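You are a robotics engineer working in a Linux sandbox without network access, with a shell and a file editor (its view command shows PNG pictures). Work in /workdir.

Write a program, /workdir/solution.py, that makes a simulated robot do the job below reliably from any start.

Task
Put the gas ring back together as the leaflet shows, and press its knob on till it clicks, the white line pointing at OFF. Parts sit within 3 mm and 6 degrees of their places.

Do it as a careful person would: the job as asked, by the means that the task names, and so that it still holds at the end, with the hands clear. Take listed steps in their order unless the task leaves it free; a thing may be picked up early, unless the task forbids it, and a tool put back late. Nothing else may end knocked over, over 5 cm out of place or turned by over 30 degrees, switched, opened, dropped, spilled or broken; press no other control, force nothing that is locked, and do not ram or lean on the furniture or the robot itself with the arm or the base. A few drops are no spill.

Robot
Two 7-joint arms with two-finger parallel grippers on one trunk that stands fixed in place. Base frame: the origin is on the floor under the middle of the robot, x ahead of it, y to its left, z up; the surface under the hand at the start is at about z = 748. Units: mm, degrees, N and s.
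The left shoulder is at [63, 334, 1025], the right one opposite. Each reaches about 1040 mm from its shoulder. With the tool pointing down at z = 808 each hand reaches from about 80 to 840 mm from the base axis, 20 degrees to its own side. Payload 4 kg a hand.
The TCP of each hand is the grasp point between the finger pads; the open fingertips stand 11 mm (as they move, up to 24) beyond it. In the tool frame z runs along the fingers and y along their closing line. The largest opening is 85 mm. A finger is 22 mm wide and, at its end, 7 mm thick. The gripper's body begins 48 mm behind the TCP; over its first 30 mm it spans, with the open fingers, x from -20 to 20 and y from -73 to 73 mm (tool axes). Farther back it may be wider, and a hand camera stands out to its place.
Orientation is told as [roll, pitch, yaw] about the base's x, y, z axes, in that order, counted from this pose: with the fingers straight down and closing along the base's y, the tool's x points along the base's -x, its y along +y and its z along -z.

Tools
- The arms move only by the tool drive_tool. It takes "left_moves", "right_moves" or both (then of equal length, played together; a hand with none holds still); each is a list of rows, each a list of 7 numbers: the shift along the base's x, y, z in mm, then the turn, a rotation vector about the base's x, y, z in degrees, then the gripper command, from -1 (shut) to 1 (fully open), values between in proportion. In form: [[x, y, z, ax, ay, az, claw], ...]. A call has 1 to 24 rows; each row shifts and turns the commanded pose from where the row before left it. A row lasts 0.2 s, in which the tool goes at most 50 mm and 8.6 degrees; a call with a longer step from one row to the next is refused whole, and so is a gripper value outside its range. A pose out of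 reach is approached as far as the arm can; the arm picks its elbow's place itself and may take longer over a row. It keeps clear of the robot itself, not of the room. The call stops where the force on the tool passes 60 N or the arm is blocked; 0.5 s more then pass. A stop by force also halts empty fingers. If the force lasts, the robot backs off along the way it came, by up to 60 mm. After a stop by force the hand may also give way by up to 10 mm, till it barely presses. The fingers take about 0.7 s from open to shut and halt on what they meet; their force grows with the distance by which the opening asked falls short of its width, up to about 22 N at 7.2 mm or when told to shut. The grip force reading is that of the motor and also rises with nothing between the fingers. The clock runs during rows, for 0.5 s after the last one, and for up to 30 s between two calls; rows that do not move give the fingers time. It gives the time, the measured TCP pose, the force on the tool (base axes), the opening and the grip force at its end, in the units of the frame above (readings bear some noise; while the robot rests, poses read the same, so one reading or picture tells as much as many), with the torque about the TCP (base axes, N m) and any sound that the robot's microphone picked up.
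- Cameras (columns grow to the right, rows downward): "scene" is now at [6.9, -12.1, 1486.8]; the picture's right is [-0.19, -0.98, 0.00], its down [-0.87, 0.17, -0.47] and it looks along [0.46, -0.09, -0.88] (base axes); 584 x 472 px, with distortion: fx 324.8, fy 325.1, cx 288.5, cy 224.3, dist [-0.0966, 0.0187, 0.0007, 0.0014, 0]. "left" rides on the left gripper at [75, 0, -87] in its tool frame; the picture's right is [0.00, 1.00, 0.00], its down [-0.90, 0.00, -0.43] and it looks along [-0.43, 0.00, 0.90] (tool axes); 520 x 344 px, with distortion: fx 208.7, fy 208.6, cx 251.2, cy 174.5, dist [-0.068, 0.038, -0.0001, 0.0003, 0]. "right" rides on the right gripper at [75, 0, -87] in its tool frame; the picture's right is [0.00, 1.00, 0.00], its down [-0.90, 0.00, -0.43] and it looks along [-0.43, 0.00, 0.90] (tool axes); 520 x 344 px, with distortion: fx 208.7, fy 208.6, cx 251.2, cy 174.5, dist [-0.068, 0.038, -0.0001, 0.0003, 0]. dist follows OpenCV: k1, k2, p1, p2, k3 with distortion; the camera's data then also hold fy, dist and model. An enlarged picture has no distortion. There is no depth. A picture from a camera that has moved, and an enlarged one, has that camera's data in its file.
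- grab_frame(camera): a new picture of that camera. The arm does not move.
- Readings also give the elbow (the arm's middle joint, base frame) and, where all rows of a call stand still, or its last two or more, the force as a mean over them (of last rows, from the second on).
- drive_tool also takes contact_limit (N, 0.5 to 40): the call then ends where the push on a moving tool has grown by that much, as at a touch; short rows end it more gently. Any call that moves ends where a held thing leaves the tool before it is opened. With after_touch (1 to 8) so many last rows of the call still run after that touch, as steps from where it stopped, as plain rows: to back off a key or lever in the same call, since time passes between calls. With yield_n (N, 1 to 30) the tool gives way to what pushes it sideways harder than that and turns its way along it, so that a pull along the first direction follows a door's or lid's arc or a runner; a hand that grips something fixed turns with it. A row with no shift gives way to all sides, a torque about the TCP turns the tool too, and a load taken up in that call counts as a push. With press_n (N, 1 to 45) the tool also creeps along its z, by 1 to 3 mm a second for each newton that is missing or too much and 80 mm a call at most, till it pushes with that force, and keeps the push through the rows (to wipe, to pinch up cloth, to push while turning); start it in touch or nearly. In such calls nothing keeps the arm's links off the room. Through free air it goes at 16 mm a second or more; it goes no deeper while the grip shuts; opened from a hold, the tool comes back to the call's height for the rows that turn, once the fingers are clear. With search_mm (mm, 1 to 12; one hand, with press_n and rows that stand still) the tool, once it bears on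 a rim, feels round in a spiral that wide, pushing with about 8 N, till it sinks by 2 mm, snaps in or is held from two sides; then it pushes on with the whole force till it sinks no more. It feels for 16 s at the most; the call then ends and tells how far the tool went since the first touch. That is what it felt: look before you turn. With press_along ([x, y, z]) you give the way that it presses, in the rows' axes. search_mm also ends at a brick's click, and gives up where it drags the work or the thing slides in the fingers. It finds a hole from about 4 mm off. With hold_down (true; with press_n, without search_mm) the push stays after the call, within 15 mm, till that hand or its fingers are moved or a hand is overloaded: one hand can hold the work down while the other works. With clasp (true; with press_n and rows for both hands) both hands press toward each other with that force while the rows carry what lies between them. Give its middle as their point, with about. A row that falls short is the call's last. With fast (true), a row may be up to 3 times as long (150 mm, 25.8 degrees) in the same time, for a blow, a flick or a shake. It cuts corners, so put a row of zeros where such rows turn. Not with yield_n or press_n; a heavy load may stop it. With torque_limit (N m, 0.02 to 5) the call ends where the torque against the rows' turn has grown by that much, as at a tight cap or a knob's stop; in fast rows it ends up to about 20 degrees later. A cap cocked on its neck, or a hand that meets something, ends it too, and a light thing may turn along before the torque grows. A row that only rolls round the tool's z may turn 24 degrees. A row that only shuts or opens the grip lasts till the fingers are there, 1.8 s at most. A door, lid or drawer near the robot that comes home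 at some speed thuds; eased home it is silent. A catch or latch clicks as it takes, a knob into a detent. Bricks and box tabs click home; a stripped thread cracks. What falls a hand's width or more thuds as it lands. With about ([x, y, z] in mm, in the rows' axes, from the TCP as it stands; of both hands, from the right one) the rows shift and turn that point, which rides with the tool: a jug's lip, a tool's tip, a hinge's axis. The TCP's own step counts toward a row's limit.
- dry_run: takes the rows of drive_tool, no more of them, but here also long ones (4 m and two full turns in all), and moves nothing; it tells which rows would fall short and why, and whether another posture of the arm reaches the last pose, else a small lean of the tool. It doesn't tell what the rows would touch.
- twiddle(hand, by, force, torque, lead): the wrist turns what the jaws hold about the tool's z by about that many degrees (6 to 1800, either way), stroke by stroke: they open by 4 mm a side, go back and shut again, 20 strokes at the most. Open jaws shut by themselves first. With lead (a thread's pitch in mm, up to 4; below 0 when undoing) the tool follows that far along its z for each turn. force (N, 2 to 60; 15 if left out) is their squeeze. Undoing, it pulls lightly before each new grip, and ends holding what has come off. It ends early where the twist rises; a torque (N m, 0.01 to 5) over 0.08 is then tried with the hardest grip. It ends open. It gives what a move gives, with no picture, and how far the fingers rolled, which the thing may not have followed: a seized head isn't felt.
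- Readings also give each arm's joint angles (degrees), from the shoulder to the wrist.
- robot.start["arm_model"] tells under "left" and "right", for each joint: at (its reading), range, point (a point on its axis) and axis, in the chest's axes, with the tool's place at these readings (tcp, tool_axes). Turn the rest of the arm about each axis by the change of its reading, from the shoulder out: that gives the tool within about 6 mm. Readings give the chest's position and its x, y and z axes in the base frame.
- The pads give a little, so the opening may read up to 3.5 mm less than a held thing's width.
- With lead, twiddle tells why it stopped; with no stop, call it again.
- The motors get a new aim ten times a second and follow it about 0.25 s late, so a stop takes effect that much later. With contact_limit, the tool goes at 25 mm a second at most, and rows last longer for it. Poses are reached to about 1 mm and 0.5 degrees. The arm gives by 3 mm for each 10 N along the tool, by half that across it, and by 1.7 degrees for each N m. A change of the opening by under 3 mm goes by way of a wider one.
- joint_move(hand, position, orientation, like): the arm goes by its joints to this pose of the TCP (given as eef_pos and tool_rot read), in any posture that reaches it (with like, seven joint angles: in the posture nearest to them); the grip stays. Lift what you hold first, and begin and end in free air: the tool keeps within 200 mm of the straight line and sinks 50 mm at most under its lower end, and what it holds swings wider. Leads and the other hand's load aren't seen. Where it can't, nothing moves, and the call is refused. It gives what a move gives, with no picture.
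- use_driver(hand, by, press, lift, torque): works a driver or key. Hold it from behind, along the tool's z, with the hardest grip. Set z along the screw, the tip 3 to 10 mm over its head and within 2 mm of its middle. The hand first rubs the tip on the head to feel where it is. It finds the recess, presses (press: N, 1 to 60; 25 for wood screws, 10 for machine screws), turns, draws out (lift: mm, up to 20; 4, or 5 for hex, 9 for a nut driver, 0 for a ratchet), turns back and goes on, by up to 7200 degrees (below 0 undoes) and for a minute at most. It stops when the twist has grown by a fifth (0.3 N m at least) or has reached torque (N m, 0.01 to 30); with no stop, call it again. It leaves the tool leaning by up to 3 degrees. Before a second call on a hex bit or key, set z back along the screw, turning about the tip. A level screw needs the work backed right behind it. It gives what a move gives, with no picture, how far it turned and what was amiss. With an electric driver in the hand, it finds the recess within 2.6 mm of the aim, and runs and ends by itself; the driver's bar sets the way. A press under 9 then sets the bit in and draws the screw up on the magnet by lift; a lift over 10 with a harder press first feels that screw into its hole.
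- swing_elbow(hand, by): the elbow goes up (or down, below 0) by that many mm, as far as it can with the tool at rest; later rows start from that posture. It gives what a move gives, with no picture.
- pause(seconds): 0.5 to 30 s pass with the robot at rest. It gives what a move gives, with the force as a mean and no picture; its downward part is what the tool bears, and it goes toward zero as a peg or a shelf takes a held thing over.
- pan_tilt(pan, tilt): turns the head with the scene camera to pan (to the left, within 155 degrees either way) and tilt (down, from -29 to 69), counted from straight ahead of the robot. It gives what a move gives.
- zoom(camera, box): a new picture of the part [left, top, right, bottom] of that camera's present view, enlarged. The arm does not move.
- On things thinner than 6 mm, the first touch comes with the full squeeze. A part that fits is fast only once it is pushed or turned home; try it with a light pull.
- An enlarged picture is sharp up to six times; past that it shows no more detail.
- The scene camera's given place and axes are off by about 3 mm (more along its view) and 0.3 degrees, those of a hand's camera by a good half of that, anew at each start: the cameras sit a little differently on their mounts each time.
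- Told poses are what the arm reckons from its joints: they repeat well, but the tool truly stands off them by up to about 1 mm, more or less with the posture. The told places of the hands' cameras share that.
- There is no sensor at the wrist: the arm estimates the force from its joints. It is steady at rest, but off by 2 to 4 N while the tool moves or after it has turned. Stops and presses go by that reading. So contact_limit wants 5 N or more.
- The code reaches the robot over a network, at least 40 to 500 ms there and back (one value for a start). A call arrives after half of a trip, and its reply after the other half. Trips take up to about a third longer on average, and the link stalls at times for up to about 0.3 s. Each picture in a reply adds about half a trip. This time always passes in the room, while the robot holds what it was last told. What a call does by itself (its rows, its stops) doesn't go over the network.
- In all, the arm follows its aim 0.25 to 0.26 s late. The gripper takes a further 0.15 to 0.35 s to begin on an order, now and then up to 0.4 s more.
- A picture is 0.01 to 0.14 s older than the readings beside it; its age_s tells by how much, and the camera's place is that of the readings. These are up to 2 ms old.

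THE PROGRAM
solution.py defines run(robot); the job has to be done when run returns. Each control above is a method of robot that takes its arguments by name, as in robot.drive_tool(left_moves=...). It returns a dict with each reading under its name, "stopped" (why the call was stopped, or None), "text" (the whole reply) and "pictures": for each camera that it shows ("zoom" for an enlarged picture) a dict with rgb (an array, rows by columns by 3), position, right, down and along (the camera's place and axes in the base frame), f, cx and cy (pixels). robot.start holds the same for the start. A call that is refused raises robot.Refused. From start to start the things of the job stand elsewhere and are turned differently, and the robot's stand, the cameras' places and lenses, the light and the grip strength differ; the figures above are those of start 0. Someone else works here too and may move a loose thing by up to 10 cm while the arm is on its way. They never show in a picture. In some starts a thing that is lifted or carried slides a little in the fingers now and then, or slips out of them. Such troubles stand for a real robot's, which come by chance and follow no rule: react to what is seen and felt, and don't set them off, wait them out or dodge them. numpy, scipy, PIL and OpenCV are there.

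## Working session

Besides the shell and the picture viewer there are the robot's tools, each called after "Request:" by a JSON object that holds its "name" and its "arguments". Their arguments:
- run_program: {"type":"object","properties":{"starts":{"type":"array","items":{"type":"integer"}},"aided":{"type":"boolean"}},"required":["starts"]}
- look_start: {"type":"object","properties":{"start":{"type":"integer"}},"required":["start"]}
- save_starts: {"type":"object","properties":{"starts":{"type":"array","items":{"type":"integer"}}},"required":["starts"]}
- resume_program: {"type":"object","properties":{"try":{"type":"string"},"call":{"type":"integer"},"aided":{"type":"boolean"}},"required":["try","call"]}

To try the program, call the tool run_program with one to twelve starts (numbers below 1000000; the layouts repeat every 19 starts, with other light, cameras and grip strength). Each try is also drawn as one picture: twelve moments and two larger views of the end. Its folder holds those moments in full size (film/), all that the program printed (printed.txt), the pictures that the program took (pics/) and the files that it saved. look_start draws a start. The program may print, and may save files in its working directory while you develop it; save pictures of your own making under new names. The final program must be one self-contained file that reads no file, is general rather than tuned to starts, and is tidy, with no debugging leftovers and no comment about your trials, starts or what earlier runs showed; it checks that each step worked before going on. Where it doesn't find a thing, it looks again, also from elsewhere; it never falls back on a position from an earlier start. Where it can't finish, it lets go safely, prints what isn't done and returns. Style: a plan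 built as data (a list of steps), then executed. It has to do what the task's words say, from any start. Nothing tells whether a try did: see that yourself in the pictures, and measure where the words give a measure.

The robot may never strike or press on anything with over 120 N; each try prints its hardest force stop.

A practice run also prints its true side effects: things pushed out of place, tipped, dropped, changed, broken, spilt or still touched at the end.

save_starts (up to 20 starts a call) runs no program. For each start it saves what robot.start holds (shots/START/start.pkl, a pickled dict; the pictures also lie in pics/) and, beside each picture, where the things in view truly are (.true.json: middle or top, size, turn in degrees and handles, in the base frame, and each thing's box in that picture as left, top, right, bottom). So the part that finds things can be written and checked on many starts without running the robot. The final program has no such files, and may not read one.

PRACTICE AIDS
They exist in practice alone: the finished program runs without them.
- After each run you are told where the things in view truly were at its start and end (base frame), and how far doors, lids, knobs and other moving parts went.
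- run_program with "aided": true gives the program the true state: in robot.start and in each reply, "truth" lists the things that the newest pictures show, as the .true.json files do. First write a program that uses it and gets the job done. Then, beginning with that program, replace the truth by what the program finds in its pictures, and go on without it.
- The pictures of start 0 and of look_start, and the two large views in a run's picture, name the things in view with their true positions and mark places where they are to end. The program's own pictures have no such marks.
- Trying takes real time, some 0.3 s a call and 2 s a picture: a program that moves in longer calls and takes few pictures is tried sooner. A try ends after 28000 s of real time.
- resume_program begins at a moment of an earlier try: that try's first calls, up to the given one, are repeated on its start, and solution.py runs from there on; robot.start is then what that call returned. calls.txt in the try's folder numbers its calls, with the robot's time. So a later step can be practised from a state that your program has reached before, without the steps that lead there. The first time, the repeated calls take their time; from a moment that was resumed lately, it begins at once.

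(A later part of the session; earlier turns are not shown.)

Request:
{"name": "run_program", "arguments": {"starts": [0,2,4,6,7,8,9,12,13,14,15,17], "aided": true}}

```text
start 0: the program ran to its end; ended at 26 s after 22 calls; force stops 0; side effects: none; picture: runs/007_start0/film.png
truly, at the start (base frame, mm): gas ring body middle [399.0, -120.0, 807.0], turned -88.0 degrees; drip dish middle [534.0, -428.0, 767.0], turned -176.0 degrees; burner head middle [385.0, -508.0, 768.0], turned -19.0 degrees; flame crown middle [237.0, -493.0, 766.0], turned -134.0 degrees; burner cap middle [224.0, 102.0, 765.0], turned -104.0 degrees; pan support middle [409.0, 231.0, 791.0], turned -30.0 degrees; coffee pot trivet middle [308.0, -330.0, 766.0], turned -88.0 degrees; gas knob middle [228.0, 189.0, 774.0], turned -139.0 degrees; gas ring leaflet middle [707.0, -104.0, 881.0], turned -93.0 degrees; beech pastry board middle [397.0, -120.0, 754.0], turned -88.0 degrees
truly, at the end (base frame, mm): gas ring body middle [399.0, -120.0, 807.0], turned -88.0 degrees; drip dish middle [534.0, -428.0, 767.0], turned -176.0 degrees; burner head middle [385.0, -508.0, 768.0], turned -19.0 degrees; flame crown middle [237.0, -493.0, 766.0], turned -134.0 degrees; burner cap middle [224.0, 102.0, 765.0], turned -104.0 degrees; pan support middle [409.0, 231.0, 791.0], turned -30.0 degrees; coffee pot trivet middle [308.0, -330.0, 766.0], turned -88.0 degrees; gas knob middle [228.0, 189.0, 774.0], turned -139.0 degrees; linen box middle [475.0, 852.0, 770.0], turned -90.0 degrees
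left t 4.8 err [ 1.2 -1.6  0.4] [-0.2 -0.  -0.3] q [-25.8, 13.8, 15.8, 90.1, -4.0, 76.7, 146.4] F [-2.5, 3.6, -1.3] w 85.2
right t 6.4 err [-0.7  0.1  0.4] [-0.  -0.1  0.2] q [0.5, 17.3, 52.4, 91.3, -14.1, 78.2, -139.3] F [0.6, -0.6, -1.8] w 85.2
t: 7.7
left_eef_pos: [381.1, 578.5, 1050.3]
left_tool_rot: [0.0, 0.2, 75.7]
left_wrist_force: [-2.4, 3.6, -1.8]
left_torque: [-0.05, -0.21, -0.2]
left_grip_width: 85.2
left_grip_force: 0.0
left_joint angles: [-25.9, 13.8, 15.8, 90.1, -4.0, 76.7, 146.4]
left_elbow: [149.9, 379.9, 1433.1]
right_eef_pos: [379.4, -579.9, 1050.4]
right_tool_rot: [-0.1, 0.0, -12.7]
right_wrist_force: [0.3, -0.2, -1.9]
right_torque: [0.02, 0.04, -0.28]
right_grip_width: 85.2
right_grip_force: 0.1
right_joint angles: [0.7, 17.4, 52.4, 91.2, -13.9, 78.3, -139.4]
right_elbow: [190.9, -336.0, 1425.0]
chest position: [0.1, 0.0, 1024.9]
chest axes: [[1.0, 0.0, 0.0], [0.0, 1.0, 0.0], [0.0, 0.0, 1.0]]
head pan, tilt: [0.1, 58.0] dict_keys([])
left t 14.5 err [-0.2  2.  -0.6] [-0.1 -0.1  0.3] q [36.1, 31.8, -25.8, 85.3, 14.3, 66.2, 130.2] F [0.3, -1.6, 0.0] w 85.2
left t 19.6 err [-0.1 -2.8 -0.4] [ 0.3 -0.1  0. ] q [-28.0, 13.4, 12.3, 90.6, -2.8, 76.2, 144.9] F [-0.8, 3.3, -2.1] w 85.2
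right t 22.6 err [-0.4  1.1  0. ] [ 0.1 -0.2 -0.3] q [43.5, 10.2, 19.6, 115.1, -4.1, 55.1, -149.5] F [-1.8, -2.6, -1.1] w 85.2
right t 26.0 err [ 0.  -1.2 -0.3] [ 0.2  0.2 -0.1] q [0.3, 17.8, 52.6, 90.8, -14.3, 78.7, -138.9] F [0.2, 1.9, -1.2] w 85.2

start 2: the program ran to its end; ended at 27 s after 22 calls; force stops 0; side effects: none; picture: runs/007_start2/film.png
truly, at the start (base frame, mm): gas ring body middle [496.0, 59.0, 807.0], turned -89.0 degrees; drip dish middle [573.0, -175.0, 767.0], turned -89.0 degrees; burner head middle [453.0, -329.0, 769.0], turned -177.0 degrees; flame crown middle [365.0, -299.0, 768.0], turned 8.0 degrees; burner cap middle [334.0, 416.0, 766.0], turned -180.0 degrees; pan support middle [546.0, 357.0, 791.0], turned 170.0 degrees; coffee pot trivet middle [402.0, -150.0, 766.0], turned -89.0 degrees; gas knob middle [382.0, 338.0, 774.0], turned 116.0 degrees; beech pastry board middle [494.0, 59.0, 754.0], turned -89.0 degrees
truly, at the end (base frame, mm): gas ring body middle [496.0, 59.0, 807.0], turned -89.0 degrees; drip dish middle [573.0, -175.0, 767.0], turned -89.0 degrees; burner head middle [453.0, -329.0, 769.0], turned -177.0 degrees; flame crown middle [365.0, -299.0, 768.0], turned 8.0 degrees; burner cap middle [334.0, 416.0, 766.0], turned -180.0 degrees; pan support middle [546.0, 357.0, 791.0], turned 170.0 degrees; coffee pot trivet middle [402.0, -150.0, 766.0], turned -89.0 degrees; gas knob middle [382.0, 338.0, 774.0], turned 116.0 degrees
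left t 2.4 err [-0.6  0.6  0.2] [-0.2 -0.1  0.1] q [-59.8, 16.1, -28.3, 89.0, 7.5, 76.9, 161.5] F [-1.9, 1.6, 0.0] w 85.1
right t 6.2 err [0.6 0.2 1.4] [ 0.1 -0.   0.2] q [-37.0, 13.8, 1.6, 89.6, -0.5, 76.6, 153.4] F [0.3, -1.1, 0.2] w 85.1
t: 7.4
left_eef_pos: [379.2, 579.7, 1050.0]
left_tool_rot: [0.0, 0.0, 49.2]
left_wrist_force: [-1.6, 2.9, -0.7]
left_torque: [-0.22, -0.48, 0.05]
left_grip_width: 85.1
left_grip_force: 0.1
left_joint angles: [-59.6, 16.0, -28.3, 89.1, 7.7, 76.8, 161.2]
left_elbow: [112.1, 430.0, 1430.0]
right_eef_pos: [380.7, -579.9, 1051.3]
right_tool_rot: [0.1, 0.1, -65.2]
right_wrist_force: [0.5, -1.6, -0.3]
right_torque: [-0.09, 0.01, 0.17]
right_grip_width: 85.1
right_grip_force: 0.1
right_joint angles: [-37.0, 13.8, 1.6, 89.6, -0.5, 76.6, 153.4]
right_elbow: [137.0, -395.0, 1433.1]
chest position: [0.2, -0.1, 1024.7]
chest axes: [[1.0, 0.0, 0.0], [0.0, 1.0, 0.0], [0.0, 0.0, 1.0]]
head pan, tilt: [0.0, 58.1] dict_keys([])
left t 13.6 err [0.5 0.7 1. ] [-0.2 -0.2 -0.1] q [-2.8, 31.9, -47.6, 93.1, 25.3, 66.0, 146.5] F [-0.7, 1.9, -1.4] w 85.1
left t 17.9 err [ 0.9 -2.  -0.9] [-0.   0.1  0.1] q [-59.0, 16.0, -28.0, 89.3, 7.7, 76.8, 160.8] F [-0.1, 3.0, 1.5] w 85.1
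right t 22.3 err [-0.5 -1.2 -1.2] [-0.1 -0.  -0.3] q [21.8, 35.9, -30.7, 79.8, 18.6, 69.4, 138.3] F [1.2, 0.0, -0.1] w 85.1
right t 27.1 err [-0.1  1.3 -1.1] [-0.3 -0.1  0.2] q [-38.2, 13.6, -0.3, 90.0, 0.1, 76.2, 152.8] F [0.8, 2.0, 1.6] w 85.1

start 4: the program ran to its end; ended at 26 s after 22 calls; force stops 0; side effects: none; picture: runs/007_start4/film.png
truly, at the start (base frame, mm): gas ring body middle [518.0, -41.0, 807.0], turned 87.0 degrees; drip dish middle [621.0, -387.0, 767.0], turned 76.0 degrees; burner head middle [426.0, -374.0, 771.0], turned 101.0 degrees; flame crown middle [406.0, -479.0, 756.0], turned -105.0 degrees; burner cap middle [434.0, 174.0, 766.0], turned 83.0 degrees; pan support middle [614.0, 297.0, 785.0], turned -99.0 degrees; coffee pot trivet middle [444.0, -263.0, 766.0], turned -91.0 degrees; gas knob middle [434.0, 317.0, 774.0], turned -70.0 degrees; beech pastry board middle [542.0, -57.0, 754.0], turned -91.0 degrees
truly, at the end (base frame, mm): gas ring body middle [518.0, -41.0, 807.0], turned 87.0 degrees; drip dish middle [621.0, -387.0, 767.0], turned 76.0 degrees; burner head middle [426.0, -374.0, 771.0], turned 101.0 degrees; flame crown middle [406.0, -479.0, 756.0], turned -105.0 degrees; burner cap middle [434.0, 174.0, 766.0], turned 83.0 degrees; pan support middle [614.0, 297.0, 785.0], turned -99.0 degrees; coffee pot trivet middle [444.0, -263.0, 766.0], turned -91.0 degrees; gas knob middle [434.0, 317.0, 774.0], turned -70.0 degrees
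left t 4.2 err [ 0.1 -1.7  0.5] [-0.  -0.1 -0.2] q [-29.2, 13.6, 11.4, 90.2, -2.8, 76.5, 148.8] F [-0.2, 0.2, -1.6] w 85.1
right t 5.9 err [-0.9  0.4  0.1] [ 0.  -0.1  0. ] q [11.4, 23.5, 72.5, 91.7, -22.8, 81.4, -142.0] F [0.0, 2.8, -1.7] w 85.1
t: 7.2
left_eef_pos: [380.1, 578.4, 1050.4]
left_tool_rot: [-0.1, 0.0, 72.2]
left_wrist_force: [2.5, 1.7, -0.5]
left_torque: [-0.15, 0.32, -0.17]
left_grip_width: 85.1
left_grip_force: 0.0
left_joint angles: [-29.2, 13.6, 11.4, 90.2, -2.8, 76.5, 148.8]
left_elbow: [144.0, 384.1, 1433.9]
right_eef_pos: [380.2, -579.8, 1050.0]
right_tool_rot: [-0.2, -0.2, -25.0]
right_wrist_force: [-1.1, 2.2, -1.9]
right_torque: [-0.41, -0.02, -0.02]
right_grip_width: 85.1
right_grip_force: 0.0
right_joint angles: [11.6, 23.6, 72.5, 91.6, -22.7, 81.3, -142.1]
right_elbow: [232.0, -305.0, 1408.1]
chest position: [0.1, 0.0, 1024.8]
chest axes: [[1.0, 0.0, 0.0], [0.0, 1.0, 0.0], [0.0, 0.0, 1.0]]
head pan, tilt: [-0.1, 57.9] dict_keys([])
left t 14.2 err [-0.8 -0.4 -1.1] [ 0.3 -0.   0.3] q [25.5, 33.1, -20.7, 81.7, 12.2, 67.4, 135.8] F [-0.5, -0.5, -0.3] w 85.1
left t 18.5 err [-1.1  0.8  1.3] [-0.4 -0.4 -0.4] q [-30.3, 13.5, 10.7, 90.1, -3.2, 76.7, 149.7] F [0.7, 0.0, -0.1] w 85.1
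right t 22.1 err [-0.5  0.1 -0.5] [0.1 0.2 0. ] q [61.1, 30.9, 48.8, 93.3, -24.9, 67.1, -143.4] F [-1.2, 2.5, 1.5] w 85.1
right t 26.0 err [-0.5 -0.2 -0.1] [0.1 0.  0.1] q [11.6, 23.8, 72.9, 91.6, -23.0, 81.5, -141.6] F [-0.1, 1.2, 0.7] w 85.1

start 6: the program ran to its end; ended at 27 s after 22 calls; force stops 0; side effects: none; picture: runs/007_start6/film.png
truly, at the start (base frame, mm): gas ring body middle [479.0, 137.0, 807.0], turned -90.0 degrees; drip dish middle [552.0, -98.0, 767.0], turned -90.0 degrees; burner head middle [450.0, -281.0, 759.0], turned 157.0 degrees; flame crown middle [347.0, -267.0, 763.0], turned 111.0 degrees; burner cap middle [322.0, 311.0, 766.0], turned 163.0 degrees; pan support middle [552.0, 471.0, 785.0], turned -173.0 degrees; coffee pot trivet middle [382.0, -71.0, 766.0], turned -90.0 degrees; gas knob middle [382.0, 508.0, 774.0], turned -72.0 degrees; beech pastry board middle [477.0, 137.0, 754.0], turned -90.0 degrees
truly, at the end (base frame, mm): gas ring body middle [479.0, 137.0, 807.0], turned -90.0 degrees; drip dish middle [552.0, -98.0, 767.0], turned -90.0 degrees; burner head middle [450.0, -281.0, 759.0], turned 157.0 degrees; flame crown middle [347.0, -267.0, 763.0], turned 111.0 degrees; burner cap middle [322.0, 311.0, 766.0], turned 163.0 degrees; pan support middle [552.0, 471.0, 785.0], turned -173.0 degrees; coffee pot trivet middle [382.0, -71.0, 766.0], turned -90.0 degrees; gas knob middle [382.0, 508.0, 774.0], turned -72.0 degrees
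left t 3.2 err [ 0.8 -0.7  0.8] [-0.1  0.1 -0. ] q [-31.5, 13.9, 8.6, 89.7, -2.2, 76.8, 168.7] F [-1.7, 0.1, 0.0] w 85.2
right t 7.0 err [-0.9  0.4 -0.2] [ 0.1  0.  -0.2] q [-34.6, 13.6, 4.7, 90.1, -1.2, 76.4, 151.2] F [1.9, 1.8, 0.9] w 85.2
t: 8.3
left_eef_pos: [380.7, 579.4, 1050.6]
left_tool_rot: [0.0, 0.2, 51.7]
left_wrist_force: [-0.8, -1.0, -0.3]
left_torque: [0.0, -0.05, -0.07]
left_grip_width: 85.2
left_grip_force: 0.0
left_joint angles: [-31.5, 13.9, 8.6, 89.7, -2.2, 76.8, 168.7]
left_elbow: [144.2, 388.0, 1433.1]
right_eef_pos: [379.1, -579.5, 1049.7]
right_tool_rot: [0.0, 0.1, -68.2]
right_wrist_force: [1.6, 0.9, 0.5]
right_torque: [-0.07, 0.54, -0.03]
right_grip_width: 85.2
right_grip_force: 0.0
right_joint angles: [-34.6, 13.6, 4.7, 90.1, -1.2, 76.4, 151.3]
right_elbow: [139.0, -391.0, 1434.1]
chest position: [-0.1, 0.0, 1024.8]
chest axes: [[1.0, 0.0, 0.0], [0.0, 1.0, 0.0], [0.0, 0.0, 1.0]]
head pan, tilt: [0.1, 58.1] dict_keys([])
left t 13.7 err [-0.5  0.3 -0.3] [ 0.2 -0.2  0.1] q [5.1, 19.8, -18.8, 102.5, 7.5, 58.9, 159.1] F [-0.8, 0.3, 1.8] w 85.2
left t 16.8 err [-0.5  1.   0.7] [-0.2 -0.1  0.1] q [-32.0, 13.9, 8.4, 89.4, -2.3, 77.1, 168.8] F [-0.2, -1.7, -1.2] w 85.2
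right t 21.6 err [ 0.9 -1.3 -0.6] [-0.   0.1  0.1] q [32.0, 41.1, -29.0, 69.6, 19.2, 74.1, 137.2] F [0.1, 1.0, 1.0] w 85.2
right t 26.9 err [-0.7  2.3  0.1] [-0.  -0.2  0.2] q [-36.3, 13.3, 2.3, 90.4, -0.8, 76.2, 150.8] F [1.4, 0.8, 1.0] w 85.2

start 7: the program ran to its end; ended at 29 s after 22 calls; force stops 0; side effects: none; picture: runs/007_start7/film.png
truly, at the start (base frame, mm): gas ring body middle [604.0, 1.0, 807.0], turned -90.0 degrees; drip dish middle [676.0, -234.0, 767.0], turned -90.0 degrees; burner head middle [562.0, -426.0, 759.0], turned -123.0 degrees; flame crown middle [437.0, -390.0, 764.0], turned -171.0 degrees; burner cap middle [474.0, 243.0, 766.0], turned 43.0 degrees; pan support middle [654.0, 261.0, 791.0], turned -90.0 degrees; coffee pot trivet middle [506.0, -207.0, 766.0], turned -90.0 degrees; gas knob middle [484.0, 400.0, 767.0], turned -179.0 degrees; beech pastry board middle [602.0, 1.0, 754.0], turned -90.0 degrees
truly, at the end (base frame, mm): gas ring body middle [604.0, 1.0, 807.0], turned -90.0 degrees; drip dish middle [676.0, -234.0, 767.0], turned -90.0 degrees; burner head middle [562.0, -426.0, 759.0], turned -123.0 degrees; flame crown middle [437.0, -390.0, 764.0], turned -171.0 degrees; burner cap middle [474.0, 243.0, 766.0], turned 43.0 degrees; pan support middle [654.0, 261.0, 791.0], turned -90.0 degrees; coffee pot trivet middle [506.0, -207.0, 766.0], turned -90.0 degrees; gas knob middle [484.0, 400.0, 767.0], turned -179.0 degrees
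left t 3.8 err [ 0.5 -0.5  1.4] [ 0.1 -0.1 -0.2] q [-42.6, 14.0, -5.9, 89.4, 1.4, 76.7, 149.9] F [0.3, 0.8, -0.2] w 85.2
right t 6.8 err [0.1 1.2 0. ] [-0.1 -0.1  0.2] q [-84.6, 30.5, -75.0, 88.4, 29.6, 83.7, 145.1] F [-0.2, -1.8, -2.2] w 85.2
t: 8.1
left_eef_pos: [380.3, 579.5, 1051.4]
left_tool_rot: [-0.1, 0.0, 66.7]
left_wrist_force: [0.7, 1.8, 0.6]
left_torque: [-0.12, 0.51, 0.02]
left_grip_width: 85.2
left_grip_force: 0.0
left_joint angles: [-42.7, 14.0, -5.9, 89.4, 1.4, 76.6, 149.9]
left_elbow: [131.1, 402.1, 1432.8]
right_eef_pos: [380.1, -578.9, 1050.0]
right_tool_rot: [0.0, -0.1, -43.4]
right_wrist_force: [-0.4, -1.7, -2.0]
right_torque: [0.15, -0.2, -0.01]
right_grip_width: 85.2
right_grip_force: 0.1
right_joint angles: [-84.7, 30.5, -75.0, 88.4, 29.6, 83.7, 145.1]
right_elbow: [69.0, -537.9, 1390.0]
chest position: [0.0, -0.0, 1024.7]
chest axes: [[1.0, 0.0, 0.0], [0.0, 1.0, 0.0], [0.0, 0.0, 1.0]]
head pan, tilt: [0.0, 58.0] dict_keys([])
left t 15.3 err [0.1 1.7 0.4] [ 0.1 -0.   0.2] q [12.5, 32.3, -34.0, 86.8, 19.0, 66.7, 135.4] F [0.1, -0.1, -0.1] w 85.2
left t 19.4 err [-0.3  0.5 -0.5] [-0.3 -0.2  0.1] q [-44.4, 14.1, -7.6, 89.4, 1.5, 76.6, 149.8] F [1.2, 0.7, -0.5] w 85.2
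right t 23.7 err [-0.2 -2.5  0.6] [-0.2 -0.2 -0.2] q [-2.6, 46.1, -69.4, 86.2, 43.9, 78.0, 138.4] F [1.6, -0.6, -2.4] w 85.2
right t 28.6 err [ 1.5  2.4 -0.7] [0.1 0.  0.1] q [-84.2, 30.7, -75.1, 88.4, 29.6, 83.7, 144.6] F [0.6, -3.2, 0.0] w 85.2

start 8: the program ran to its end; ended at 30 s after 22 calls; force stops 0; side effects: none; picture: runs/007_start8/film.png
truly, at the start (base frame, mm): gas ring body middle [606.0, 41.0, 807.0], turned -90.0 degrees; drip dish middle [678.0, -194.0, 767.0], turned -90.0 degrees; burner head middle [490.0, -273.0, 771.0], turned 57.0 degrees; flame crown middle [510.0, -377.0, 756.0], turned -42.0 degrees; burner cap middle [449.0, 287.0, 766.0], turned -8.0 degrees; pan support middle [657.0, 301.0, 791.0], turned -90.0 degrees; coffee pot trivet middle [508.0, -166.0, 766.0], turned -90.0 degrees; gas knob middle [424.0, 356.0, 769.0], turned -98.0 degrees; beech pastry board middle [604.0, 41.0, 754.0], turned -90.0 degrees
truly, at the end (base frame, mm): gas ring body middle [606.0, 41.0, 807.0], turned -90.0 degrees; drip dish middle [678.0, -194.0, 767.0], turned -90.0 degrees; burner head middle [490.0, -273.0, 771.0], turned 57.0 degrees; flame crown middle [510.0, -377.0, 756.0], turned -42.0 degrees; burner cap middle [449.0, 287.0, 766.0], turned -8.0 degrees; pan support middle [657.0, 301.0, 791.0], turned -90.0 degrees; coffee pot trivet middle [508.0, -166.0, 766.0], turned -90.0 degrees; gas knob middle [424.0, 356.0, 769.0], turned -98.0 degrees
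left t 3.8 err [ 1.  -0.9  1.3] [ 0.1 -0.  -0. ] q [-40.0, 13.8, -2.7, 89.7, 0.8, 76.4, 151.4] F [2.6, 2.4, -1.4] w 85.3
right t 7.5 err [-0.3  0.6  0.7] [ 0.  -0.1 -0.1] q [-47.8, 14.3, -12.4, 89.4, 3.0, 76.6, 151.3] F [-0.2, 0.5, 0.7] w 85.3
t: 8.7
left_eef_pos: [381.0, 579.3, 1051.2]
left_tool_rot: [0.0, -0.2, 65.8]
left_wrist_force: [1.1, 2.1, 1.3]
left_torque: [-0.28, -0.18, -0.06]
left_grip_width: 85.3
left_grip_force: 0.0
left_joint angles: [-40.1, 13.8, -2.7, 89.7, 0.8, 76.4, 151.4]
left_elbow: [133.0, 398.0, 1433.9]
right_eef_pos: [379.7, -579.4, 1050.5]
right_tool_rot: [0.1, 0.1, -63.8]
right_wrist_force: [0.3, 0.6, 0.9]
right_torque: [-0.23, 0.29, -0.07]
right_grip_width: 85.3
right_grip_force: 0.1
right_joint angles: [-47.8, 14.3, -12.4, 89.4, 3.0, 76.6, 151.3]
right_elbow: [125.1, -410.1, 1433.1]
chest position: [-0.0, 0.1, 1024.8]
chest axes: [[1.0, 0.0, 0.0], [0.0, 1.0, 0.0], [0.0, 0.0, 1.0]]
head pan, tilt: [-0.1, 57.9] dict_keys([])
left t 15.9 err [-0.3  1.6 -1. ] [ 0.2  0.1 -0. ] q [9.4, 29.1, -30.7, 91.2, 16.2, 64.2, 138.2] F [0.0, 0.0, 1.2] w 85.3
left t 20.6 err [-0.4 -1.4  0.6] [-0.1 -0.1 -0.1] q [-41.7, 13.7, -4.9, 89.6, 1.2, 76.5, 151.0] F [1.6, 2.2, 0.9] w 85.3
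right t 25.1 err [-0.7 -1.8 -0.8] [-0.1  0.1 -0. ] q [15.2, 36.9, -39.0, 81.4, 23.5, 70.1, 135.7] F [-0.8, -1.6, 0.9] w 85.3
right t 29.6 err [-0.8  0.2 -0.4] [-0.1 -0.   0.1] q [-48.5, 14.3, -13.4, 89.7, 3.3, 76.4, 151.0] F [-0.7, 1.4, 0.4] w 85.3

start 9: the program ran to its end; ended at 40 s after 22 calls; force stops 0; side effects: none; picture: runs/007_start9/film.png
truly, at the start (base frame, mm): gas ring body middle [590.0, 56.0, 807.0], turned -89.0 degrees; drip dish middle [669.0, -177.0, 767.0], turned -89.0 degrees; burner head middle [472.0, -255.0, 771.0], turned 90.0 degrees; flame crown middle [426.0, -150.0, 768.0], turned 133.0 degrees; burner cap middle [432.0, 270.0, 766.0], turned 176.0 degrees; pan support middle [619.0, 408.0, 791.0], turned -31.0 degrees; coffee pot trivet middle [520.0, -363.0, 761.0], turned 90.0 degrees; gas knob middle [438.0, 357.0, 774.0], turned 69.0 degrees; beech pastry board middle [588.0, 56.0, 754.0], turned -89.0 degrees
truly, at the end (base frame, mm): gas ring body middle [590.0, 56.0, 807.0], turned -89.0 degrees; drip dish middle [669.0, -177.0, 767.0], turned -89.0 degrees; burner head middle [472.0, -255.0, 771.0], turned 90.0 degrees; flame crown middle [426.0, -150.0, 768.0], turned 133.0 degrees; burner cap middle [432.0, 270.0, 766.0], turned 176.0 degrees; pan support middle [619.0, 408.0, 791.0], turned -31.0 degrees; coffee pot trivet middle [520.0, -363.0, 761.0], turned 90.0 degrees; gas knob middle [438.0, 357.0, 774.0], turned 69.0 degrees
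left t 3.7 err [ 0.5 -0.9 -0.3] [ 0.3 -0.1 -0.1] q [-68.2, 18.0, -41.1, 89.1, 12.1, 77.2, 142.9] F [-0.7, 1.5, 1.3] w 85.2
right t 7.5 err [0.8 0.9 0.7] [-0.1  0.1 -0.1] q [-77.3, 22.3, -56.6, 88.5, 18.9, 79.3, 141.7] F [4.7, 0.2, -4.3] w 85.2
t: 9.2
left_eef_pos: [380.5, 579.2, 1049.8]
left_tool_rot: [-0.1, -0.3, 63.0]
left_wrist_force: [-2.2, 3.4, -1.3]
left_torque: [-0.52, -0.4, 0.12]
left_grip_width: 85.2
left_grip_force: 0.1
left_joint angles: [-68.2, 18.0, -41.0, 89.1, 12.1, 77.2, 142.9]
left_elbow: [99.9, 450.0, 1426.1]
right_eef_pos: [380.7, -579.1, 1050.6]
right_tool_rot: [0.0, -0.1, -57.5]
right_wrist_force: [4.5, 0.6, -4.4]
right_torque: [-0.36, 0.43, 0.08]
right_grip_width: 85.2
right_grip_force: 0.1
right_joint angles: [-77.3, 22.3, -56.6, 88.5, 18.9, 79.3, 141.7]
right_elbow: [85.9, -482.9, 1416.1]
chest position: [0.0, 0.1, 1024.7]
chest axes: [[1.0, 0.0, 0.0], [0.0, 1.0, 0.0], [0.0, 0.0, 1.0]]
head pan, tilt: [0.0, 58.0] dict_keys([])
left t 21.8 err [-0.1  1.7  0.2] [0.2 0.1 0.1] q [-5.4, 34.8, -53.8, 92.2, 30.0, 68.3, 128.6] F [-1.7, -3.0, 0.3] w 85.2
left t 27.8 err [ 0.8 -1.8 -0.9] [-0.3 -0.2 -0.2] q [-68.3, 18.0, -41.1, 89.2, 11.7, 77.0, 143.2] F [-3.1, 4.0, 1.3] w 85.2
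right t 32.6 err [-0.6 -2.1  0. ] [-0.  -0.2  0.1] q [8.4, 45.2, -59.9, 79.4, 39.3, 77.1, 130.8] F [0.6, 1.0, -1.1] w 85.2
right t 38.9 err [ 1.5  2.  -0.2] [ 0.1  0.2 -0.2] q [-77.2, 22.9, -57.6, 88.2, 19.6, 79.8, 140.5] F [4.8, 2.2, -2.7] w 85.2

start 12: the program ran to its end; ended at 31 s after 22 calls; force stops 0; side effects: none; picture: runs/007_start12/film.png
truly, at the start (base frame, mm): gas ring body middle [383.0, 72.0, 807.0], turned -90.0 degrees; drip dish middle [496.0, -257.0, 767.0], turned 12.0 degrees; burner head middle [323.0, -345.0, 759.0], turned 131.0 degrees; flame crown middle [225.0, -312.0, 766.0], turned -75.0 degrees; burner cap middle [247.0, 245.0, 766.0], turned 87.0 degrees; pan support middle [444.0, 360.0, 791.0], turned -92.0 degrees; coffee pot trivet middle [239.0, -142.0, 766.0], turned -51.0 degrees; gas knob middle [255.0, 410.0, 774.0], turned 123.0 degrees; gas ring leaflet middle [681.0, 144.0, 881.0], turned -91.0 degrees; beech pastry board middle [381.0, 72.0, 754.0], turned -90.0 degrees
truly, at the end (base frame, mm): gas ring body middle [383.0, 72.0, 807.0], turned -90.0 degrees; drip dish middle [496.0, -257.0, 767.0], turned 12.0 degrees; burner head middle [323.0, -345.0, 759.0], turned 131.0 degrees; flame crown middle [225.0, -312.0, 766.0], turned -75.0 degrees; burner cap middle [247.0, 245.0, 766.0], turned 87.0 degrees; pan support middle [444.0, 360.0, 791.0], turned -92.0 degrees; coffee pot trivet middle [239.0, -142.0, 766.0], turned -51.0 degrees; gas knob middle [255.0, 410.0, 774.0], turned 123.0 degrees
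left t 2.9 err [ 0.   1.4 -0.8] [-0.2  0.1 -0. ] q [-31.4, 13.9, 9.1, 89.9, -2.3, 76.5, 158.5] F [-0.9, -2.1, -4.8] w 85.3
right t 6.3 err [-0.5  0.1  0.4] [-0.1  0.2  0. ] q [-79.3, 23.8, -60.5, 88.4, 21.1, 80.1, 141.9] F [2.1, -0.4, -2.8] w 85.3
t: 7.8
left_eef_pos: [380.3, 580.6, 1049.5]
left_tool_rot: [0.0, -0.2, 62.3]
left_wrist_force: [0.3, -1.9, -3.0]
left_torque: [0.27, 0.08, -0.03]
left_grip_width: 85.3
left_grip_force: 0.1
left_joint angles: [-31.2, 13.6, 9.0, 90.2, -2.2, 76.1, 158.2]
left_elbow: [142.8, 387.0, 1433.2]
right_eef_pos: [379.5, -579.8, 1050.4]
right_tool_rot: [-0.1, -0.1, -55.2]
right_wrist_force: [2.3, -0.4, -2.9]
right_torque: [0.16, 0.06, 0.02]
right_grip_width: 85.3
right_grip_force: 0.1
right_joint angles: [-79.3, 23.8, -60.5, 88.4, 21.0, 80.1, 142.0]
right_elbow: [82.0, -493.0, 1411.9]
chest position: [-0.0, 0.0, 1024.7]
chest axes: [[1.0, 0.0, 0.0], [0.0, 1.0, 0.0], [0.0, 0.0, 1.0]]
head pan, tilt: [0.0, 57.9] dict_keys([])
left t 16.3 err [-0.5 -1.3  0.1] [ 0.3  0.3 -0. ] q [12.4, 13.9, -27.4, 111.7, 7.7, 56.3, 147.9] F [-1.2, -2.6, -0.2] w 85.3
left t 20.8 err [1.3 1.6 0.5] [ 0.  -0.1 -0.2] q [-32.2, 13.8, 8.0, 89.9, -2.0, 76.1, 158.3] F [-1.0, -1.0, -3.0] w 85.3
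right t 24.9 err [-0.1  0.9 -0.7] [ 0.   0.  -0.1] q [12.0, 38.9, -64.5, 93.7, 36.9, 71.3, 129.5] F [-1.1, 1.7, 0.9] w 85.3
right t 29.9 err [-0.3 -1.1 -0.3] [ 0.3 -0.2  0.1] q [-80.0, 24.0, -61.1, 88.4, 21.0, 79.9, 142.3] F [1.6, -0.2, -1.9] w 85.3

start 13: the program ran to its end; ended at 25 s after 22 calls; force stops 0; side effects: none; picture: runs/007_start13/film.png
truly, at the start (base frame, mm): gas ring body middle [509.0, 132.0, 807.0], turned -94.0 degrees; drip dish middle [615.0, -95.0, 767.0], turned -90.0 degrees; burner head middle [519.0, -288.0, 759.0], turned -78.0 degrees; flame crown middle [426.0, -198.0, 768.0], turned 86.0 degrees; burner cap middle [397.0, 358.0, 765.0], turned 102.0 degrees; pan support middle [590.0, 446.0, 791.0], turned 107.0 degrees; coffee pot trivet middle [445.0, -68.0, 766.0], turned -90.0 degrees; gas knob middle [374.0, 456.0, 774.0], turned -159.0 degrees; beech pastry board middle [540.0, 140.0, 754.0], turned -90.0 degrees
truly, at the end (base frame, mm): gas ring body middle [509.0, 132.0, 807.0], turned -94.0 degrees; drip dish middle [615.0, -95.0, 767.0], turned -90.0 degrees; burner head middle [519.0, -288.0, 759.0], turned -78.0 degrees; flame crown middle [426.0, -198.0, 768.0], turned 86.0 degrees; burner cap middle [397.0, 358.0, 765.0], turned 102.0 degrees; pan support middle [590.0, 446.0, 791.0], turned 107.0 degrees; coffee pot trivet middle [445.0, -68.0, 766.0], turned -90.0 degrees; gas knob middle [374.0, 456.0, 774.0], turned -159.0 degrees
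left t 2.4 err [0.  0.2 0.5] [-0.4  0.1  0.2] q [-46.7, 14.5, -10.7, 89.1, 2.5, 76.9, 169.0] F [0.3, -0.3, -1.5] w 85.2
right t 6.1 err [ 0.1 -0.2 -0.5] [-0.2  0.  -0. ] q [-45.3, 14.1, -9.4, 89.7, 2.5, 76.1, 148.0] F [-0.9, 2.3, 0.7] w 85.2
t: 7.3
left_eef_pos: [379.9, 579.8, 1050.0]
left_tool_rot: [0.0, 0.2, 46.6]
left_wrist_force: [-1.0, 0.3, -0.6]
left_torque: [-0.24, 0.03, 0.26]
left_grip_width: 85.2
left_grip_force: 0.0
left_joint angles: [-46.5, 14.4, -10.8, 89.3, 2.7, 76.7, 168.9]
left_elbow: [127.0, 409.0, 1433.2]
right_eef_pos: [380.1, -580.2, 1049.5]
right_tool_rot: [0.0, -0.2, -67.6]
right_wrist_force: [-0.7, 2.5, 0.5]
right_torque: [-0.32, -0.22, -0.18]
right_grip_width: 85.2
right_grip_force: 0.0
right_joint angles: [-45.3, 14.1, -9.4, 89.7, 2.5, 76.1, 148.0]
right_elbow: [128.0, -406.0, 1433.0]
chest position: [-0.0, -0.2, 1024.7]
chest axes: [[1.0, 0.0, 0.0], [0.0, 1.0, 0.0], [0.0, 0.0, 1.0]]
head pan, tilt: [0.1, 57.9] dict_keys([])
left t 12.3 err [0.5 0.6 0.7] [-0.2 -0.3 -0.1] q [-5.2, 24.8, -33.7, 98.2, 15.3, 61.5, 157.5] F [-1.3, 0.3, -0.3] w 85.2
left t 16.2 err [ 0.7 -1.8 -1. ] [0.3 0.3 0.1] q [-47.0, 14.6, -12.1, 89.4, 3.4, 76.6, 167.7] F [0.3, 0.3, -2.6] w 85.2
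right t 20.2 err [ 0.5  1.7 -1.1] [-0.2  0.1  0.2] q [27.5, 44.9, -37.7, 66.1, 26.4, 77.3, 133.5] F [-2.5, 1.0, 2.0] w 85.2
right t 24.5 err [-1.1 -2.3 -0.1] [ 0.1 -0.3 -0.1] q [-47.0, 14.3, -10.8, 89.6, 2.6, 76.0, 148.1] F [-1.1, 1.7, -1.2] w 85.2

start 14: the program ran to its end; ended at 35 s after 22 calls; force stops 0; side effects: none; picture: runs/007_start14/film.png
truly, at the start (base frame, mm): gas ring body middle [438.0, 6.0, 807.0], turned -89.0 degrees; drip dish middle [513.0, -228.0, 767.0], turned -89.0 degrees; burner head middle [406.0, -396.0, 766.0], turned 89.0 degrees; flame crown middle [286.0, -385.0, 765.0], turned 78.0 degrees; burner cap middle [440.0, 178.0, 766.0], turned 85.0 degrees; pan support middle [493.0, 353.0, 785.0], turned 103.0 degrees; coffee pot trivet middle [343.0, -203.0, 766.0], turned -89.0 degrees; gas knob middle [320.0, 269.0, 774.0], turned -102.0 degrees; beech pastry board middle [436.0, 6.0, 754.0], turned -89.0 degrees; gas ring leaflet middle [772.0, -5.0, 881.0], turned -81.0 degrees
truly, at the end (base frame, mm): gas ring body middle [438.0, 6.0, 807.0], turned -89.0 degrees; drip dish middle [513.0, -228.0, 767.0], turned -89.0 degrees; burner head middle [406.0, -396.0, 766.0], turned 89.0 degrees; flame crown middle [286.0, -385.0, 765.0], turned 78.0 degrees; burner cap middle [440.0, 178.0, 766.0], turned 85.0 degrees; pan support middle [493.0, 353.0, 785.0], turned 103.0 degrees; coffee pot trivet middle [343.0, -203.0, 766.0], turned -89.0 degrees; gas knob middle [320.0, 269.0, 774.0], turned -102.0 degrees
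left t 4.1 err [ 0.1 -0.1  0.9] [-0.3  0.1  0. ] q [-31.8, 13.9, 8.4, 89.7, -2.2, 76.9, 150.4] F [-2.5, 1.1, 2.3] w 85.2
right t 6.5 err [-0.1 -0.2  0.6] [ 0.2 -0.1  0.2] q [8.0, 21.0, 65.5, 91.3, -19.5, 80.3, -152.9] F [-1.2, -1.3, 2.5] w 85.2
t: 8.1
left_eef_pos: [380.7, 579.5, 1050.7]
left_tool_rot: [0.0, 0.3, 70.1]
left_wrist_force: [-2.6, -0.3, 2.7]
left_torque: [-0.23, -0.31, 0.41]
left_grip_width: 85.2
left_grip_force: 0.0
left_joint angles: [-31.7, 13.9, 8.4, 89.6, -2.2, 76.9, 150.2]
left_elbow: [144.0, 388.0, 1433.0]
right_eef_pos: [379.8, -579.8, 1050.2]
right_tool_rot: [-0.1, 0.0, -32.4]
right_wrist_force: [-1.0, 0.3, 1.2]
right_torque: [-0.21, 0.09, -0.01]
right_grip_width: 85.2
right_grip_force: 0.0
right_joint angles: [8.3, 21.0, 65.6, 91.4, -19.4, 80.1, -153.1]
right_elbow: [216.1, -317.0, 1414.9]
chest position: [0.0, 0.1, 1024.8]
chest axes: [[1.0, 0.0, 0.0], [0.0, 1.0, 0.0], [0.0, 0.0, 1.0]]
head pan, tilt: [0.1, 58.0] dict_keys([])
left t 19.4 err [-0.8  1.1 -0.4] [ 0.1 -0.4  0.1] q [19.8, 24.0, -25.4, 97.6, 11.6, 61.0, 137.3] F [0.2, 1.1, -1.0] w 85.2
left t 25.3 err [-0.2 -1.5  1.3] [ 0.1 -0.  -0.1] q [-32.5, 13.6, 7.1, 89.6, -1.9, 77.0, 149.9] F [-0.7, -0.1, 0.9] w 85.2
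right t 29.1 err [0.3 2.  0.9] [-0.1 -0.1 -0. ] q [63.3, 24.7, 34.1, 97.2, -15.0, 62.7, -159.4] F [-0.4, -3.4, -2.1] w 85.2
right t 34.2 err [ 0.5 -2.2  0.2] [ 0.4 -0.1 -0.1] q [7.8, 21.8, 66.3, 90.9, -20.3, 80.8, -152.2] F [0.6, -1.4, 2.2] w 85.2

start 15: the program ran to its end; ended at 27 s after 22 calls; force stops 0; side effects: none; picture: runs/007_start15/film.png
truly, at the start (base frame, mm): gas ring body middle [447.0, -98.0, 807.0], turned -91.0 degrees; drip dish middle [516.0, -334.0, 767.0], turned -91.0 degrees; burner head middle [437.0, -494.0, 767.0], turned 91.0 degrees; flame crown middle [282.0, -474.0, 766.0], turned 161.0 degrees; burner cap middle [325.0, 301.0, 761.0], turned -57.0 degrees; pan support middle [501.0, 161.0, 791.0], turned -91.0 degrees; coffee pot trivet middle [336.0, -366.0, 766.0], turned 101.0 degrees; gas knob middle [265.0, 193.0, 768.0], turned -159.0 degrees; gas ring leaflet middle [757.0, -99.0, 881.0], turned -90.0 degrees; beech pastry board middle [445.0, -98.0, 754.0], turned -91.0 degrees
truly, at the end (base frame, mm): gas ring body middle [447.0, -98.0, 807.0], turned -91.0 degrees; drip dish middle [516.0, -334.0, 767.0], turned -91.0 degrees; burner head middle [437.0, -494.0, 767.0], turned 91.0 degrees; flame crown middle [282.0, -474.0, 766.0], turned 161.0 degrees; burner cap middle [325.0, 301.0, 761.0], turned -57.0 degrees; pan support middle [501.0, 161.0, 791.0], turned -91.0 degrees; coffee pot trivet middle [336.0, -366.0, 766.0], turned 101.0 degrees; gas knob middle [265.0, 193.0, 768.0], turned -159.0 degrees; linen box middle [525.0, 852.0, 770.0], turned -90.0 degrees
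left t 3.7 err [-0.3  0.1  0.3] [ 0.1  0.1 -0. ] q [-18.1, 14.1, 26.0, 90.5, -6.2, 76.7, 153.5] F [2.6, -0.9, -0.4] w 85.2
right t 5.8 err [-0.2 -0.7 -0.1] [0.1 0.  0. ] q [8.5, 21.4, 66.5, 91.4, -19.9, 80.3, -148.6] F [2.9, -2.1, 1.3] w 85.2
t: 7.1
left_eef_pos: [379.7, 579.2, 1050.5]
left_tool_rot: [0.0, 0.1, 71.4]
left_wrist_force: [2.2, -1.0, 0.9]
left_torque: [0.23, 0.34, 0.11]
left_grip_width: 85.2
left_grip_force: 0.0
left_joint angles: [-18.2, 14.1, 26.0, 90.5, -6.3, 76.9, 153.5]
left_elbow: [158.1, 368.1, 1431.9]
right_eef_pos: [380.1, -580.3, 1050.2]
right_tool_rot: [0.0, -0.2, -28.5]
right_wrist_force: [2.8, -2.7, 1.3]
right_torque: [0.44, -0.03, -0.04]
right_grip_width: 85.2
right_grip_force: 0.1
right_joint angles: [8.6, 21.3, 66.5, 91.4, -19.8, 80.2, -148.7]
right_elbow: [218.1, -314.9, 1415.0]
chest position: [-0.0, -0.0, 1024.9]
chest axes: [[1.0, 0.0, 0.0], [0.0, 1.0, 0.0], [0.0, 0.0, 1.0]]
head pan, tilt: [0.1, 57.9] dict_keys([])
left t 13.9 err [ 0.2 -0.6 -0.6] [-0.2  0.   0.1] q [37.8, 32.2, -14.3, 82.0, 8.0, 66.8, 140.4] F [-2.4, 1.3, 0.0] w 85.2
left t 19.1 err [ 1.  -0.2  0. ] [-0.   0.2 -0.1] q [-18.0, 14.4, 26.1, 90.2, -6.4, 77.3, 153.5] F [1.9, -0.9, 0.7] w 85.2
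right t 22.7 err [-0.4 -0.9 -0.2] [ 0.1 -0.2 -0. ] q [58.3, 19.2, 42.3, 107.1, -15.0, 59.1, -153.4] F [-2.1, 1.8, -0.4] w 85.2
right t 26.9 err [0.1 2.  0.5] [0.1 0.  0. ] q [8.5, 21.2, 66.0, 91.3, -19.7, 80.4, -149.1] F [2.0, -1.3, 3.1] w 85.2

start 17: the program ran to its end; ended at 32 s after 22 calls; force stops 0; side effects: none; picture: runs/007_start17/film.png
truly, at the start (base frame, mm): gas ring body middle [554.0, 66.0, 807.0], turned -89.0 degrees; drip dish middle [631.0, -168.0, 767.0], turned -89.0 degrees; burner head middle [585.0, -319.0, 770.0], turned 108.0 degrees; flame crown middle [505.0, -346.0, 756.0], turned -4.0 degrees; burner cap middle [421.0, 269.0, 766.0], turned 104.0 degrees; pan support middle [600.0, 326.0, 791.0], turned -89.0 degrees; coffee pot trivet middle [462.0, -209.0, 766.0], turned 114.0 degrees; gas knob middle [382.0, 350.0, 774.0], turned -81.0 degrees; beech pastry board middle [552.0, 66.0, 754.0], turned -89.0 degrees
truly, at the end (base frame, mm): gas ring body middle [554.0, 66.0, 807.0], turned -89.0 degrees; drip dish middle [631.0, -168.0, 767.0], turned -89.0 degrees; burner head middle [585.0, -319.0, 770.0], turned 108.0 degrees; flame crown middle [505.0, -346.0, 756.0], turned -4.0 degrees; burner cap middle [421.0, 269.0, 766.0], turned 104.0 degrees; pan support middle [600.0, 326.0, 791.0], turned -89.0 degrees; coffee pot trivet middle [462.0, -209.0, 766.0], turned 114.0 degrees; gas knob middle [382.0, 350.0, 774.0], turned -81.0 degrees
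left t 3.5 err [ 1.1 -1.3  0.7] [-0.   0.  -0.3] q [-79.5, 24.1, -61.3, 88.3, 21.3, 80.2, 137.8] F [0.5, -0.7, -1.5] w 85.2
right t 6.5 err [-0.2  0.2 -0.4] [ 0.  -0.   0.1] q [-80.5, 24.7, -62.9, 88.6, 22.3, 80.3, 139.9] F [-1.0, 2.1, -0.5] w 85.2
t: 7.9
left_eef_pos: [381.1, 578.8, 1050.6]
left_tool_rot: [-0.1, 0.0, 58.9]
left_wrist_force: [0.7, -1.7, -1.0]
left_torque: [0.12, 0.13, -0.24]
left_grip_width: 85.2
left_grip_force: 0.1
left_joint angles: [-79.6, 24.1, -61.3, 88.3, 21.3, 80.2, 137.8]
left_elbow: [82.0, 496.0, 1411.0]
right_eef_pos: [379.8, -579.8, 1049.6]
right_tool_rot: [0.0, 0.0, -56.1]
right_wrist_force: [-0.4, 1.4, -0.6]
right_torque: [-0.13, -0.17, -0.11]
right_grip_width: 85.2
right_grip_force: 0.0
right_joint angles: [-80.5, 24.8, -62.9, 88.5, 22.2, 80.3, 139.9]
right_elbow: [80.1, -500.0, 1409.0]
chest position: [0.0, -0.1, 1024.9]
chest axes: [[1.0, 0.0, 0.0], [0.0, 1.0, 0.0], [0.0, 0.0, 1.0]]
head pan, tilt: [-0.1, 58.0] dict_keys([])
left t 17.2 err [-0.2  2.5 -0.7] [ 0.2 -0.1  0.5] q [-10.9, 38.6, -63.1, 93.1, 36.2, 71.2, 126.4] F [-0.2, -0.8, -0.4] w 85.2
left t 21.6 err [-1.1 -0.2 -0.8] [-0.2  0.  -0.2] q [-80.1, 24.3, -61.9, 88.5, 21.4, 80.2, 137.9] F [1.3, -0.8, -1.2] w 85.2
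right t 26.3 err [-0.6 -1.8 -0.4] [ 0.   0.  -0.4] q [9.4, 47.1, -61.8, 77.6, 41.2, 78.9, 131.2] F [0.9, 0.9, -1.2] w 85.2
right t 31.1 err [-0.1 -0.3  0.3] [ 0.   0.  -0.1] q [-80.5, 24.9, -63.1, 88.4, 22.4, 80.6, 139.6] F [-1.6, 1.2, -0.4] w 85.2
```

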